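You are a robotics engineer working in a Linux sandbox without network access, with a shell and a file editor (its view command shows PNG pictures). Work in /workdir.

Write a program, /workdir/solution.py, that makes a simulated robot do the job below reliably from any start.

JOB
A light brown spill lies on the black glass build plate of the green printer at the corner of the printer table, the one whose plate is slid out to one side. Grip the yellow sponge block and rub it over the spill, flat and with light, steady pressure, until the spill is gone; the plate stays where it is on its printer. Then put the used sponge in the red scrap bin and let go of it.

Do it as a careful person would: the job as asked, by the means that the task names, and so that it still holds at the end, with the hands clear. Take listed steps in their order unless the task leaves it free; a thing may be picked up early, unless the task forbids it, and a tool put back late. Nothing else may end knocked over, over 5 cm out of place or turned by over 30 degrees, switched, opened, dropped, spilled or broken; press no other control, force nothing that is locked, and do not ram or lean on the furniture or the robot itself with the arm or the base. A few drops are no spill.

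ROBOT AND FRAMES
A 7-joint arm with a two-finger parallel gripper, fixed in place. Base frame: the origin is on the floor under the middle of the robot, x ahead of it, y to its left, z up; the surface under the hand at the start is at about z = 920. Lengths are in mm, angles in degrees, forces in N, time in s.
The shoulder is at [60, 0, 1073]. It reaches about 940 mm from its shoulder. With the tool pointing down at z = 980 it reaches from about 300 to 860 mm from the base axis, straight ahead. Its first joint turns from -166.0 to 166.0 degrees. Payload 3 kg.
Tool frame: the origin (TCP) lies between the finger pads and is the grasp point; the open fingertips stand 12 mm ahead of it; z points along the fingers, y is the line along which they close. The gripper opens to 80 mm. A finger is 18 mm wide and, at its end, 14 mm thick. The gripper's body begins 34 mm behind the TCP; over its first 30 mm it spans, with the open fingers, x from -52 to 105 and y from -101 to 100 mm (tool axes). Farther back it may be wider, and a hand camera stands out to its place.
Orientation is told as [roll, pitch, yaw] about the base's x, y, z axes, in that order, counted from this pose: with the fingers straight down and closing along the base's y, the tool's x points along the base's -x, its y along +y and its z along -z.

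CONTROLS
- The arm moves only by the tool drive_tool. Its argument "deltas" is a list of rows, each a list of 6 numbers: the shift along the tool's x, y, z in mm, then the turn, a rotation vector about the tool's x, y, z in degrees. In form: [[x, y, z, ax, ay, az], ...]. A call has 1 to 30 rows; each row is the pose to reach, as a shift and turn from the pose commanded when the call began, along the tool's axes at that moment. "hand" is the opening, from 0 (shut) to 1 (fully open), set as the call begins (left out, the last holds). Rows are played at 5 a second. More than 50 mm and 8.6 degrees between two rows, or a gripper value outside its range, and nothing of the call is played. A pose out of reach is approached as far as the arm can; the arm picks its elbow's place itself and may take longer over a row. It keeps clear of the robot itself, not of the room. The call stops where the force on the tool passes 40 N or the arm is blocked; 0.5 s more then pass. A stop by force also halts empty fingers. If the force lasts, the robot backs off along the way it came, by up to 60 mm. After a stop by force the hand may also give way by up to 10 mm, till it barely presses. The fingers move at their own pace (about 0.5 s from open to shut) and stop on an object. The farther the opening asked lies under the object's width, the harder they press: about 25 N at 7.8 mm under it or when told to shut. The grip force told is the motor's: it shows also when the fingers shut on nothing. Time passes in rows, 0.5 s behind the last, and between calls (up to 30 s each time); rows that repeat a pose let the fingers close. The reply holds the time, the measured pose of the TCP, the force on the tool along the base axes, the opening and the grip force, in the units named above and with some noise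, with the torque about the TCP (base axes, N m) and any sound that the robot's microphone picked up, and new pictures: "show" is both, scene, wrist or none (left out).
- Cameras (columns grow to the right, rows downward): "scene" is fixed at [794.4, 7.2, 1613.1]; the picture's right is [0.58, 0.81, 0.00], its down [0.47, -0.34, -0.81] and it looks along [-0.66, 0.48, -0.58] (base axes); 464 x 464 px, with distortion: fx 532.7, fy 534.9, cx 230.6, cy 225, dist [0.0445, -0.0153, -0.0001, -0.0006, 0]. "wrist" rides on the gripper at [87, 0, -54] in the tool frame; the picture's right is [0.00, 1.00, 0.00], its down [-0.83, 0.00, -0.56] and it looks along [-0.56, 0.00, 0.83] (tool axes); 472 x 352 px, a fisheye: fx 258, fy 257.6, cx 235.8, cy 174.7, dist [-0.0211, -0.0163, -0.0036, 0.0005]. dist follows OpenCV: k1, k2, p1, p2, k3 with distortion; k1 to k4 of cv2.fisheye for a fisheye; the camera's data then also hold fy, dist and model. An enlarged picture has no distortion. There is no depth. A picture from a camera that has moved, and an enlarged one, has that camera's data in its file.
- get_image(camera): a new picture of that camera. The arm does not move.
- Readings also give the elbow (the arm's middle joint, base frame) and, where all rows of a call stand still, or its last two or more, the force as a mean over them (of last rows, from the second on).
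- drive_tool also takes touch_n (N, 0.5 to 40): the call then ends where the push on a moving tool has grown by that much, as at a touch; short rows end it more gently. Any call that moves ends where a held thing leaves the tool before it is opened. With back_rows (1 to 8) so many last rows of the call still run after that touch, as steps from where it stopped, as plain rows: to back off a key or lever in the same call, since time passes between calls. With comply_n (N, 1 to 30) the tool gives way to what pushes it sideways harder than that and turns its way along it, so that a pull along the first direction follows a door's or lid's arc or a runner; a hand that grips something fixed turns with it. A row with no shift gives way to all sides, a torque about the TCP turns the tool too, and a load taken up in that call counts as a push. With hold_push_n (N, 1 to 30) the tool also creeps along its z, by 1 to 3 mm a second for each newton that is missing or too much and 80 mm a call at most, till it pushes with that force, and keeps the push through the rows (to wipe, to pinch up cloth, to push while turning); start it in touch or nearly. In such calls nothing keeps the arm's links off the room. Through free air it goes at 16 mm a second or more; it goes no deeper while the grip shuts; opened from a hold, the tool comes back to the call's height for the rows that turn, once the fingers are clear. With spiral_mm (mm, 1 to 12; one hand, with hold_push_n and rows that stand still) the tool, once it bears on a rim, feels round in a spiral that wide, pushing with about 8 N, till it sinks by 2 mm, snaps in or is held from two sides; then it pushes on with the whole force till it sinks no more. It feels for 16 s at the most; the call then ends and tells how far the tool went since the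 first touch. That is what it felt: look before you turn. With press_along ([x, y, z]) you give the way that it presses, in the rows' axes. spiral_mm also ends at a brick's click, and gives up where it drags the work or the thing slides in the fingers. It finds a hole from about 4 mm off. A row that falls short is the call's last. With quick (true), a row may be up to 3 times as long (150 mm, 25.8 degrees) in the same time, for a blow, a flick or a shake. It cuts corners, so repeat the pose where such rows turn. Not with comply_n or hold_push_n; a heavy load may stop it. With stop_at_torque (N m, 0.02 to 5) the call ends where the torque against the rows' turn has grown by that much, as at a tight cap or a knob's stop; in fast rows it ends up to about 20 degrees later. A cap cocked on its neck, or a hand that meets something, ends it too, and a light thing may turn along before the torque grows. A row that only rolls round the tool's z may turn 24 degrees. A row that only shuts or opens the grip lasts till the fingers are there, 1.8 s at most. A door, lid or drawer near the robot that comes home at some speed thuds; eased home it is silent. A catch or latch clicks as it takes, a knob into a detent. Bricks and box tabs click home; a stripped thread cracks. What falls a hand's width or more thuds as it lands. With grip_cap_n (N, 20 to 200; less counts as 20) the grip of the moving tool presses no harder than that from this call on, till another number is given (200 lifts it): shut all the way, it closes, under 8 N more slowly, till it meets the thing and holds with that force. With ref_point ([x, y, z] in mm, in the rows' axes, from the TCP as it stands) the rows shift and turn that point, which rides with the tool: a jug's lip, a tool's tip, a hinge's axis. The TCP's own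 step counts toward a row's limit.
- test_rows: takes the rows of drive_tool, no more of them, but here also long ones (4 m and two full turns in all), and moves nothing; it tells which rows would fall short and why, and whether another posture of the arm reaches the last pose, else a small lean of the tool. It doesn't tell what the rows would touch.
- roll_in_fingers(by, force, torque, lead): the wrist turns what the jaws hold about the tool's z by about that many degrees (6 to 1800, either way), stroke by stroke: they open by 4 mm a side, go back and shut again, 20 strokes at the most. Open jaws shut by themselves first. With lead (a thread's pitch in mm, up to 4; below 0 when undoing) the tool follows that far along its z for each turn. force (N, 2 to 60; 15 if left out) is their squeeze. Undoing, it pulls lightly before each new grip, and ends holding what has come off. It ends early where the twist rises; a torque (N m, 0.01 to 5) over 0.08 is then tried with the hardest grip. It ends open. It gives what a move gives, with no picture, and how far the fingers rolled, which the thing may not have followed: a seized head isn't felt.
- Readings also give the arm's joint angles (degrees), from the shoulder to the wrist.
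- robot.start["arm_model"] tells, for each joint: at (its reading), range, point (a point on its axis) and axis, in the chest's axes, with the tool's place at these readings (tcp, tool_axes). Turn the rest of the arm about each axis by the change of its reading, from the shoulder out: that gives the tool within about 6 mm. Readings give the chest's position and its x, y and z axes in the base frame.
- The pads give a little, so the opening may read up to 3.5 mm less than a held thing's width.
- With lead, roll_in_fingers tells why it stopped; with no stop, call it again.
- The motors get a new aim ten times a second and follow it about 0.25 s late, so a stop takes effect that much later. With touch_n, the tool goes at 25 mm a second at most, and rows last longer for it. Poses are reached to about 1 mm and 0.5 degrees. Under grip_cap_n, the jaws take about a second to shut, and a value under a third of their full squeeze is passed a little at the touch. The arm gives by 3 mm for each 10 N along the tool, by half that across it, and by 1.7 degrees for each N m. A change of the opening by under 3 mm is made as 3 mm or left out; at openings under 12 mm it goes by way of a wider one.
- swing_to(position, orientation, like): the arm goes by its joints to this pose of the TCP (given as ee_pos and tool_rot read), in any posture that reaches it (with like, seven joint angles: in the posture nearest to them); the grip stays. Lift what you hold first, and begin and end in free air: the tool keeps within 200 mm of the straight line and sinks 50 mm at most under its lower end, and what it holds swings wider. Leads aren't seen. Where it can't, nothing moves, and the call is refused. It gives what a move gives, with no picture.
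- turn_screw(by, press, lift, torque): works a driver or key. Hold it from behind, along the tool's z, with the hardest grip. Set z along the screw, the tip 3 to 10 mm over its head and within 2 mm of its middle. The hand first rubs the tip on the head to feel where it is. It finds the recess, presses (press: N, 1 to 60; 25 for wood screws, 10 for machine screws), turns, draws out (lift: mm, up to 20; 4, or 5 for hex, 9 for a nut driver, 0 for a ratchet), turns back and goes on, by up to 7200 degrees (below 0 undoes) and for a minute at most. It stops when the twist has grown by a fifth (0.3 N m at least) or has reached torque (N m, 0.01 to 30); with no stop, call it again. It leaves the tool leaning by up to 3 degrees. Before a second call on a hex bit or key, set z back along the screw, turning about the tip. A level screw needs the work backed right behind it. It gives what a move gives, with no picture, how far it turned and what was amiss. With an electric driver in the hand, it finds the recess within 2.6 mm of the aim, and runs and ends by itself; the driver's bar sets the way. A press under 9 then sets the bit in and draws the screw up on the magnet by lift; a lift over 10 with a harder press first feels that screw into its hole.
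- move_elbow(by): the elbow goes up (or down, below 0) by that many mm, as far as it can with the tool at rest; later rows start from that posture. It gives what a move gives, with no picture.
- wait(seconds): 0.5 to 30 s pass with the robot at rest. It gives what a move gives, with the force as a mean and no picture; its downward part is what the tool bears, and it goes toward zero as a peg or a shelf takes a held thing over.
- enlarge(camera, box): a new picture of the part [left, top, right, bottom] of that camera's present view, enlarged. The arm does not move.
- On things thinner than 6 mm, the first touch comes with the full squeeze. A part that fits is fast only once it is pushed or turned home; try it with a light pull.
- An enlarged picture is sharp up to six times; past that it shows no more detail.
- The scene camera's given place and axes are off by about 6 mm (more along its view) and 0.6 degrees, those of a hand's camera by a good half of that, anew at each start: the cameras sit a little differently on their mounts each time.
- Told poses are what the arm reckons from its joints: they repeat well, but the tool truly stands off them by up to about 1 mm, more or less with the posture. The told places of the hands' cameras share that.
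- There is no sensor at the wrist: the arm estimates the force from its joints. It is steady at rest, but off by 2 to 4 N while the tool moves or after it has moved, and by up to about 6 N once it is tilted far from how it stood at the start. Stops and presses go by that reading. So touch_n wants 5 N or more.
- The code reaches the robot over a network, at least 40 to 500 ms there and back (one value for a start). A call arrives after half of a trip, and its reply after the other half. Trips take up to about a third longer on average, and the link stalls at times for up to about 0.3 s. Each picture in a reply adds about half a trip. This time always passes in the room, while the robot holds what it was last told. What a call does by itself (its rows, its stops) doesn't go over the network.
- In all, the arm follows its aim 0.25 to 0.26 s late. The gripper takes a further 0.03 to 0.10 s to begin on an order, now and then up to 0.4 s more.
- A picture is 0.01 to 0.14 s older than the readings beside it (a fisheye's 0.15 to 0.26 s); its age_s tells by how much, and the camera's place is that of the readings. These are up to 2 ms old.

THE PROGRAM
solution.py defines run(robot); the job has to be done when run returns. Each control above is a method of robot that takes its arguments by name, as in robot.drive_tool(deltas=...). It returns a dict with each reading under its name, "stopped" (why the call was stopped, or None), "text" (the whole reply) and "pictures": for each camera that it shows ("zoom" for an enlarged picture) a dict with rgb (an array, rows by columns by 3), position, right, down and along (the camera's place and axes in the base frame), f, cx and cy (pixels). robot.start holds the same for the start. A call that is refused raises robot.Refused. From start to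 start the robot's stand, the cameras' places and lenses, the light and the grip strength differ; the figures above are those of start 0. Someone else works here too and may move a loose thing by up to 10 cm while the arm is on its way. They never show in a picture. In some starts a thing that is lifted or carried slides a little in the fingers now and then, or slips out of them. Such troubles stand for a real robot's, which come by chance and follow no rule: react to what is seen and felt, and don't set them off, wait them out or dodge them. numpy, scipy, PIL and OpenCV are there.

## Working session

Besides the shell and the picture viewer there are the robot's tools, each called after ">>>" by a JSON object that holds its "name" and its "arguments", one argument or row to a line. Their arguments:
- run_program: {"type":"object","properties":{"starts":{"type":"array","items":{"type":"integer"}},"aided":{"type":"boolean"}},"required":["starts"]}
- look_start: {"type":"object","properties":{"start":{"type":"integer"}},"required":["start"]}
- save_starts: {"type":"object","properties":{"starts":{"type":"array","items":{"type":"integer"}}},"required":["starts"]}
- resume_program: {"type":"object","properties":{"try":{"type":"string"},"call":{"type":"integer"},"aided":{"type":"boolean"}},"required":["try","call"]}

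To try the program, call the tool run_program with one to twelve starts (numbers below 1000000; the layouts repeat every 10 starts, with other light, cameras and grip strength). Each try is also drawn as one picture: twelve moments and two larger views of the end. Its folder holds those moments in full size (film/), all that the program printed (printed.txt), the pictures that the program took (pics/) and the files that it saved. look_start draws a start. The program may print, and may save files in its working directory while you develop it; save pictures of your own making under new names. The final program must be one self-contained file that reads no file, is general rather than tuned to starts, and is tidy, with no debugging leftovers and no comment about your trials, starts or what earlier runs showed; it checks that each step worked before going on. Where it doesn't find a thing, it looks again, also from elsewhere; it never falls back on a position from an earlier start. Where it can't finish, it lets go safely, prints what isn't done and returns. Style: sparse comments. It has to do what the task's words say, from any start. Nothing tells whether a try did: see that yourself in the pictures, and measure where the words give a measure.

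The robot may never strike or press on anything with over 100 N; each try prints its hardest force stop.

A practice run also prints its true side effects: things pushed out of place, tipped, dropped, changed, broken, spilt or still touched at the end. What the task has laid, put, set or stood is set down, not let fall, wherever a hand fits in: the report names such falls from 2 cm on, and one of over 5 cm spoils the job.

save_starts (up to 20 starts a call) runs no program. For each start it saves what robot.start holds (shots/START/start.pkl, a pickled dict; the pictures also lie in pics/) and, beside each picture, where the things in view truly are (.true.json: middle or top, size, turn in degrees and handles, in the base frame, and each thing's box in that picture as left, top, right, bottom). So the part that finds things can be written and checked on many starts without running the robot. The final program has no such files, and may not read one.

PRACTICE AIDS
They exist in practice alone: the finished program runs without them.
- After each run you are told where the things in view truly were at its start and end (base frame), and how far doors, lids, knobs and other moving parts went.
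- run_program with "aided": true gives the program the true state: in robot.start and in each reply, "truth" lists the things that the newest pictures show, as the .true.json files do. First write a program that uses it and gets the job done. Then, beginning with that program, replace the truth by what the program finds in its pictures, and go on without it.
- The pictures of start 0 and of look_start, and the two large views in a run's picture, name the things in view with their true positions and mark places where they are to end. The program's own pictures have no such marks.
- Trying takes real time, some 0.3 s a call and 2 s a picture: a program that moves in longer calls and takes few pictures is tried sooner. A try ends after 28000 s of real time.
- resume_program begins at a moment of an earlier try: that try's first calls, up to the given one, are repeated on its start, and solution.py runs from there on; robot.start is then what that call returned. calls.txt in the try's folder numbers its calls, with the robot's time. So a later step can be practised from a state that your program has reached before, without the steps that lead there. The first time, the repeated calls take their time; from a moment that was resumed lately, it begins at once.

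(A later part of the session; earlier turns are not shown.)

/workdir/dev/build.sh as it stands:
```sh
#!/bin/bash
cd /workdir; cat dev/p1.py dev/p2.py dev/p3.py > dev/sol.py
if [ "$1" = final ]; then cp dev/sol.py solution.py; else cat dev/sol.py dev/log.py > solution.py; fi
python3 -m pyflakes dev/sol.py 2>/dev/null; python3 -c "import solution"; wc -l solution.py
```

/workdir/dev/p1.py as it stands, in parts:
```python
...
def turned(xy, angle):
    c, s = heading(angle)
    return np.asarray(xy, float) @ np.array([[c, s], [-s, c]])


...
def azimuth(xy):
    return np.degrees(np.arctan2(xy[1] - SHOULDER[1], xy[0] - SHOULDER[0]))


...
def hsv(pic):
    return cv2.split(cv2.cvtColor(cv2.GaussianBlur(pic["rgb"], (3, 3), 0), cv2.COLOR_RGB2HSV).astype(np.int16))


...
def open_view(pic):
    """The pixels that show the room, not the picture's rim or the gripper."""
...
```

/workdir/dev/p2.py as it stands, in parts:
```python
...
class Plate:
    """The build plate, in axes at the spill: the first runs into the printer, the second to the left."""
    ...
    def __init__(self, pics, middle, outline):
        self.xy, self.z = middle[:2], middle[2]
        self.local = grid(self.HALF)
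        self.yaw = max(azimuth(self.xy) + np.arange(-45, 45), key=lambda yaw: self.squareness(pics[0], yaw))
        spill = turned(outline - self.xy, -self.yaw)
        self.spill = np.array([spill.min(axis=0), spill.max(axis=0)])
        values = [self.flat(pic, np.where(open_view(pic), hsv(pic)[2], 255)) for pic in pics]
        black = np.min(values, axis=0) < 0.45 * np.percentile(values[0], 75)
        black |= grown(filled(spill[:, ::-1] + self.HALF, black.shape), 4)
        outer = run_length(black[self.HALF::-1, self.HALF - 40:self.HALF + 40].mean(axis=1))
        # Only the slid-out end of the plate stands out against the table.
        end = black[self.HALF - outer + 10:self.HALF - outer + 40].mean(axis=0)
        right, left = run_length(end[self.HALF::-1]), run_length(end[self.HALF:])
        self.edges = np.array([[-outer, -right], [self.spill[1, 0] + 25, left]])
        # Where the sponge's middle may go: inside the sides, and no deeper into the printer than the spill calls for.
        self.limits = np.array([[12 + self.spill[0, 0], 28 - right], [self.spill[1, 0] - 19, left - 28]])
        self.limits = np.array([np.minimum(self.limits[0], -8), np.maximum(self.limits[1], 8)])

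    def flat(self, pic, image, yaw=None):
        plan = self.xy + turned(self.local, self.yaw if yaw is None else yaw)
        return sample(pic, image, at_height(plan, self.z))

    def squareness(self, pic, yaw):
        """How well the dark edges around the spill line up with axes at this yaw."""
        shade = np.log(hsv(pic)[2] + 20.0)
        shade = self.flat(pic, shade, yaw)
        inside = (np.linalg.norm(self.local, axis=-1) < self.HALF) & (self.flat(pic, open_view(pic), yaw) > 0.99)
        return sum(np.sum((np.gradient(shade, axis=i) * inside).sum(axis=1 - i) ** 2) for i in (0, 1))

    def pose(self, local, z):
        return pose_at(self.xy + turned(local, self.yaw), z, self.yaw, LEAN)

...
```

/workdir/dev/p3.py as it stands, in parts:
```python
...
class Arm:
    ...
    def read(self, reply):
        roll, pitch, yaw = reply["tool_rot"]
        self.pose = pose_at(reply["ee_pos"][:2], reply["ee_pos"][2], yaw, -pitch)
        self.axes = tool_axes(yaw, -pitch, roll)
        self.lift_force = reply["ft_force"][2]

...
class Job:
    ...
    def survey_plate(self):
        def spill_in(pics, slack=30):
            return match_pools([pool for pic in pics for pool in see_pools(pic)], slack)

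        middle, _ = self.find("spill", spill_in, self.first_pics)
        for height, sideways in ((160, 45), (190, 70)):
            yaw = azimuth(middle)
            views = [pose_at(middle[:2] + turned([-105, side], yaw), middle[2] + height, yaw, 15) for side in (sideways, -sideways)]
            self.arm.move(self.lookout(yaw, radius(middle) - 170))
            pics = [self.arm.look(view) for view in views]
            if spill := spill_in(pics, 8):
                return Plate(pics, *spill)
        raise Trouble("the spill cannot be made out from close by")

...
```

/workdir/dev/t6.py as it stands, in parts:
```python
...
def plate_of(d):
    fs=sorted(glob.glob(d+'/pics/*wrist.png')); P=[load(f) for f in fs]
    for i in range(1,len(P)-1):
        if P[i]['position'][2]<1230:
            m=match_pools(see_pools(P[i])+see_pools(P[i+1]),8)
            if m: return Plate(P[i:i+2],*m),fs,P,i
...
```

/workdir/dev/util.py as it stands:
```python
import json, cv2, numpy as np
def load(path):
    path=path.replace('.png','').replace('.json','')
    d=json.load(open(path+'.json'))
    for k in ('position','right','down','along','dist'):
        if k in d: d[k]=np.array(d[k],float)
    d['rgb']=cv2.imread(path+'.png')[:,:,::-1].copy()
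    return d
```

View /tmp/m.png

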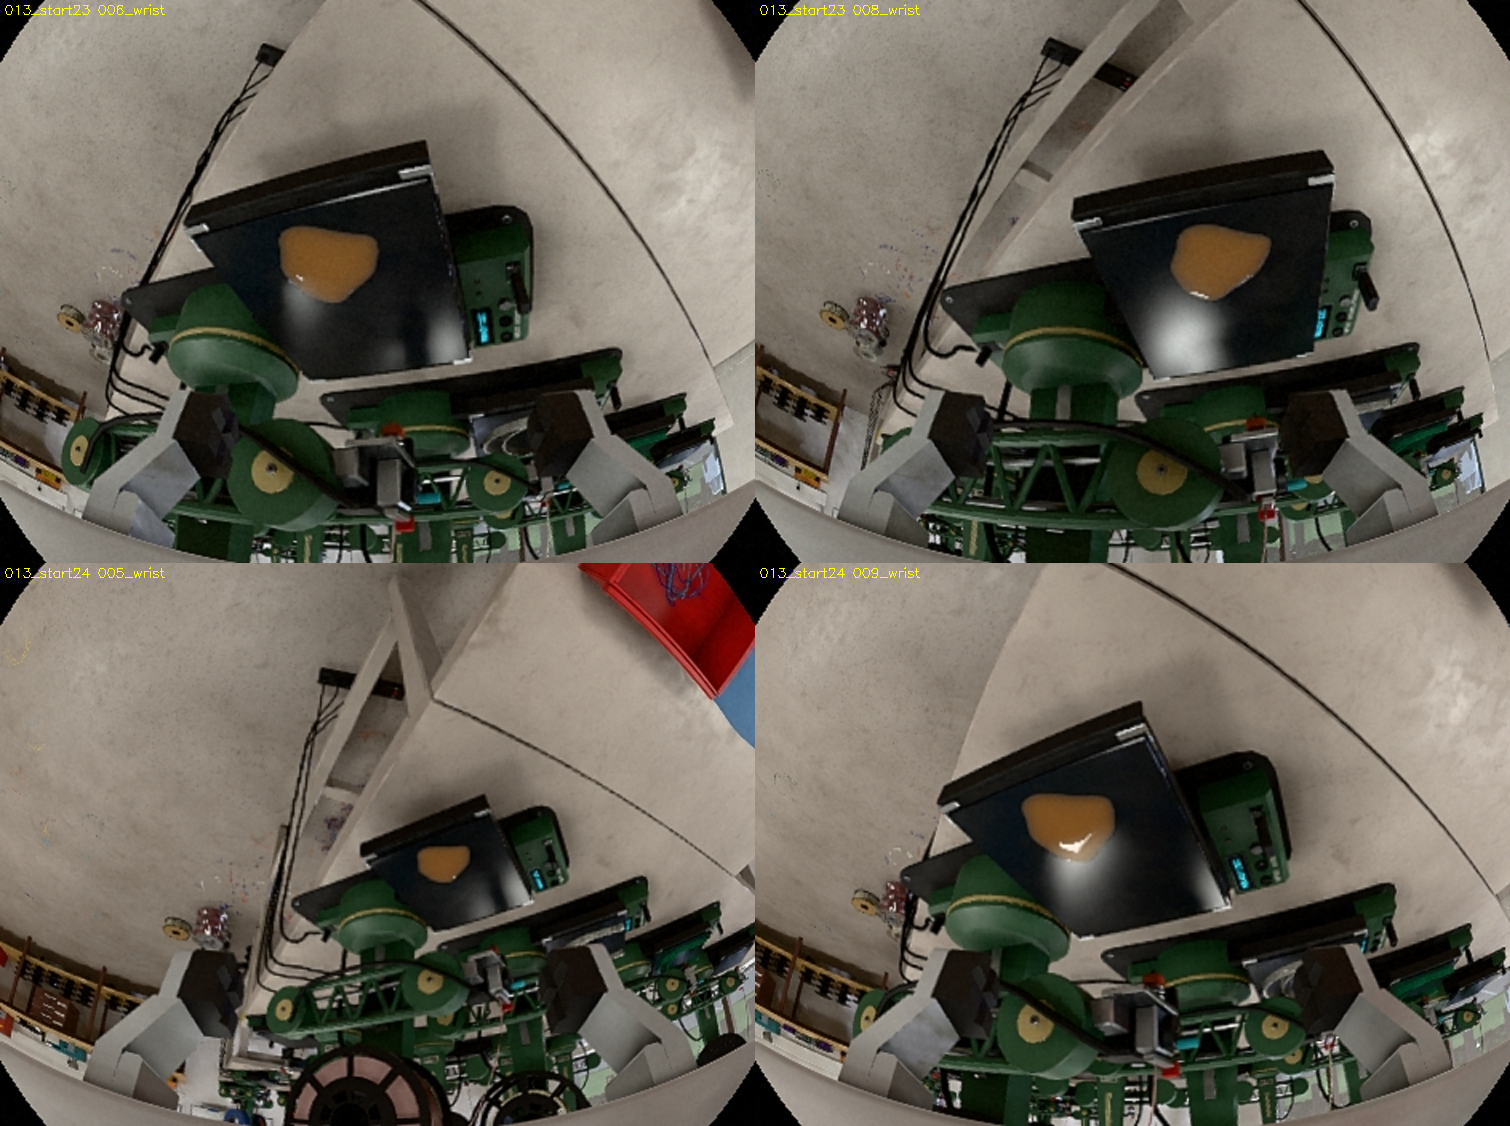

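```bash
cd /workdir; cat > dev/t9.py <<'E'
import sys, glob
sys.path.insert(0,'dev')
from t6 import *
np.set_printoptions(precision=2,suppress=True,linewidth=200)
ims=[]
for d in sys.argv[1:]:
    r=plate_of(d)
    if r is None: print(d,'none'); continue
    pl,fs,P,i0=r
    ys=azimuth(pl.xy)+np.arange(-45,45)
    out=[]
    for p in P[i0:i0+2]:
        s=np.array([pl.squareness(p,y) for y in ys]); far=np.abs(ys-55)>10
        out.append((round(ys[s.argmax()],1), round(s[~far].max()/s[far].max(),2), round(ys[far][s[far].argmax()])))
    print(d,out)
    pl.yaw=55
    for p in P[i0:i0+2]:
        im=np.dstack([pl.flat(p,p['rgb'][:,:,c]) for c in (2,1,0)]).astype(np.uint8); ims.append(im)
while len(ims)%6: ims.append(0*ims[0])
cv2.imwrite('/tmp/m.png',np.vstack([np.hstack(ims[i:i+6]) for i in range(0,len(ims),6)]))
E
python3 dev/t9.py runs/011* runs/012* runs/013*
```

```text
runs/011_start0 [(np.float64(55.5), np.float32(1.14), 0), (np.float64(54.5), np.float32(1.9), 35)]
runs/012_start21 [(np.float64(54.9), np.float32(2.65), 35), (np.float64(54.9), np.float32(2.25), 45)]
runs/012_start22 [(np.float64(55.7), np.float32(2.31), 45), (np.float64(54.7), np.float32(1.73), 45)]
runs/012_start23 [(np.float64(54.7), np.float32(1.02), 0), (np.float64(54.7), np.float32(2.29), 34)]
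runs/012_start24 [(np.float64(55.5), np.float32(2.69), 34), (np.float64(55.5), np.float32(2.05), 44)]
runs/013_start21 [(np.float64(54.9), np.float32(2.64), 34), (np.float64(54.9), np.float32(2.28), 45)]
runs/013_start23 [(np.float64(-0.4), np.float32(1.0), 0), (np.float64(54.6), np.float32(2.24), 45)]
runs/013_start24 [(np.float64(55.5), np.float32(2.77), 34), (np.float64(55.5), np.float32(2.02), 44)]
runs/013_start25 [(np.float64(55.5), np.float32(2.09), 35), (np.float64(54.5), np.float32(1.71), 45)]
runs/013_start26 [(np.float64(55.6), np.float32(1.19), 0), (np.float64(54.6), np.float32(1.95), 35)]
runs/013_start27 [(np.float64(54.9), np.float32(2.63), 34), (np.float64(54.9), np.float32(2.09), 45)]
```

View /tmp/m.png

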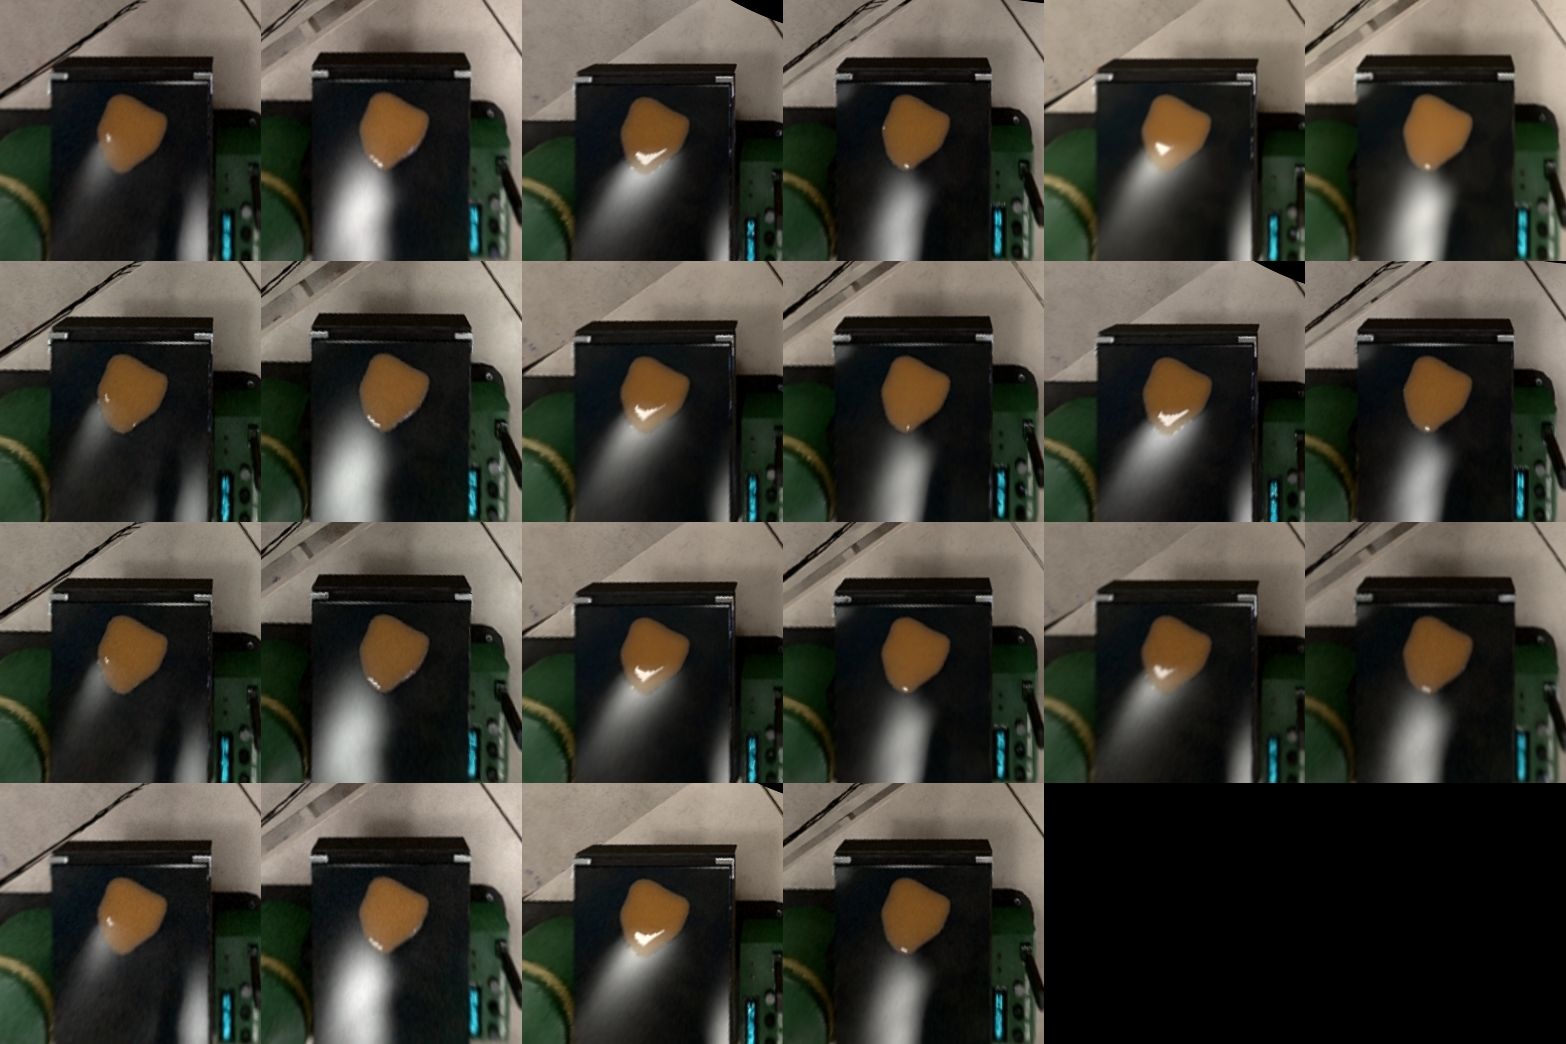

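```bash
cd /workdir; python3 - <<'E'
import re
s=open('dev/p2.py').read()
old=s[s.index("        self.yaw = max(azimuth(self.xy)"):s.index("        spill = turned(outline")]
new='''        values = [np.where(open_view(pic), hsv(pic)[2], 255) for pic in pics]
        self.yaw = max(azimuth(self.xy) + np.arange(-45, 45), key=lambda yaw: self.squareness(pics, values, yaw))
'''
s=s.replace(old,new)
s=s.replace('''        values = [self.flat(pic, np.where(open_view(pic), hsv(pic)[2], 255)) for pic in pics]
''','''        values = [self.flat(pic, value) for pic, value in zip(pics, values)]
''')
old=s[s.index("    def squareness("):s.index("    def pose(self, local")]
new='''    def squareness(self, pics, values, yaw):
        """How well the outline of what is dark in all views lines up with axes at this yaw."""
        shade = np.log(np.max([self.flat(pic, value, yaw) for pic, value in zip(pics, values)], axis=0) + 20)
        shade = cv2.morphologyEx(shade, cv2.MORPH_CLOSE, cv2.getStructuringElement(cv2.MORPH_ELLIPSE, (13, 13)))
        inside = np.linalg.norm(self.local, axis=-1) < self.HALF
        return sum(np.sum((np.gradient(shade, axis=i) * inside).sum(axis=1 - i) ** 2) for i in (0, 1))

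'''
s=s.replace(old,new)
s=s.replace('''        self.edges = np.array([[-outer, -right], [self.spill[1, 0] + 25, left]])
''','''        self.edges = np.array([[-outer, -right], [self.spill[1, 0] + 25, left]])
        self.outlined = max(outer, right, left) < self.HALF and np.abs(self.edges - self.spill).min() > 10
''')
open('dev/p2.py','w').write(s)
s=open('dev/p3.py').read()
s=s.replace('''            if spill := spill_in(pics, 8):
                return Plate(pics, *spill)
''','''            if (spill := spill_in(pics, 8)) and (plate := Plate(pics, *spill)).outlined:
                return plate
''').replace("((160, 45), (190, 70))","((160, 45), (190, 70), (175, 30))")
open('dev/p3.py','w').write(s)
s=open('dev/t9.py').read()
old=s[s.index("    for p in P[i0:i0+2]:\n        s="):s.index("    pl.yaw=55")]
new='''    pics=P[i0:i0+2]; values=[np.where(open_view(pic), hsv(pic)[2], 255) for pic in pics]
    s=np.array([pl.squareness(pics,values,y) for y in ys]); far=np.abs(ys-55)>10
    print(d,round(pl.yaw,1),round(float(s[~far].max()/s[far].max()),2),round(ys[far][s[far].argmax()]),pl.edges.ravel().round(),pl.spill.ravel().round(),round(pl.z,1),pl.outlined)
'''
open('dev/t9.py','w').write(s.replace(old,new))
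E
dev/build.sh; python3 dev/t9.py runs/011* runs/012* runs/013* runs/008* runs/009* runs/010*
```

```text
829 solution.py
runs/011_start0 54.5 1.55 35 [-79. -79.  65.  79.] [-36. -32.  40.  37.] 987.6 True
runs/012_start21 54.9 1.71 45 [-74. -77.  62.  80.] [-35. -31.  37.  36.] 993.3 True
runs/012_start22 55.7 1.53 45 [-76. -77.  63.  80.] [-36. -33.  38.  37.] 989.7 True
runs/012_start23 54.7 2.14 33 [-79. -80.  66.  81.] [-37. -32.  41.  37.] 987.2 True
runs/012_start24 55.5 1.79 43 [-76. -77.  63.  81.] [-35. -32.  38.  36.] 989.3 True
runs/013_start21 54.9 1.77 45 [-74. -78.  63.  80.] [-35. -31.  38.  36.] 991.4 True
runs/013_start23 54.6 2.09 34 [-79. -80.  65.  80.] [-36. -32.  40.  37.] 988.1 True
runs/013_start24 55.5 1.85 43 [-75. -77.  63.  84.] [-35. -31.  38.  35.] 989.6 True
runs/013_start25 55.5 1.65 43 [-77. -78.  63.  80.] [-35. -32.  38.  36.] 989.2 True
runs/013_start26 55.6 1.71 35 [-78. -79.  64.  80.] [-36. -32.  39.  36.] 987.6 True
runs/013_start27 54.9 1.72 42 [-75. -78.  64.  80.] [-35. -32.  39.  36.] 993.3 True
runs/008_start0 none
runs/008_start5 none
runs/009_start5 none
runs/010_start5 none
```

```bash
cd /workdir; sed -i 's/        return sum(np.sum((np.gradient(shade, axis=i) \* inside).sum(axis=1 - i) \*\* 2) for i in (0, 1))/        return sum(np.sum((np.gradient(shade, axis=i) * inside).sum(axis=1 - i) ** 4) for i in (0, 1))/' dev/p2.py; dev/build.sh; python3 dev/t9.py runs/011* runs/012* runs/013*; python3 dev/t6.py runs/013_start21 runs/013_start24 runs/013_start25 runs/013_start26 runs/013_start27
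```

```text
829 solution.py
runs/011_start0 55.5 12.08 34 [-79. -79.  65.  83.] [-36. -32.  40.  37.] 987.6 True
runs/012_start21 54.9 12.68 42 [-74. -77.  62.  80.] [-35. -31.  37.  36.] 993.3 True
runs/012_start22 55.7 12.5 44 [-76. -77.  63.  80.] [-36. -33.  38.  37.] 989.7 True
runs/012_start23 54.7 33.91 33 [-79. -80.  66.  81.] [-37. -32.  41.  37.] 987.2 True
runs/012_start24 55.5 17.99 43 [-76. -77.  63.  81.] [-35. -32.  38.  36.] 989.3 True
runs/013_start21 54.9 13.67 42 [-74. -78.  63.  80.] [-35. -31.  38.  36.] 991.4 True
runs/013_start23 54.6 32.32 33 [-79. -80.  65.  80.] [-36. -32.  40.  37.] 988.1 True
runs/013_start24 55.5 19.7 43 [-75. -77.  63.  84.] [-35. -31.  38.  35.] 989.6 True
runs/013_start25 55.5 14.53 42 [-77. -78.  63.  80.] [-35. -32.  38.  36.] 989.2 True
runs/013_start26 55.6 18.51 35 [-78. -79.  64.  80.] [-36. -32.  39.  36.] 987.6 True
runs/013_start27 54.9 17.29 42 [-75. -78.  64.  80.] [-35. -32.  39.  36.] 993.3 True
```

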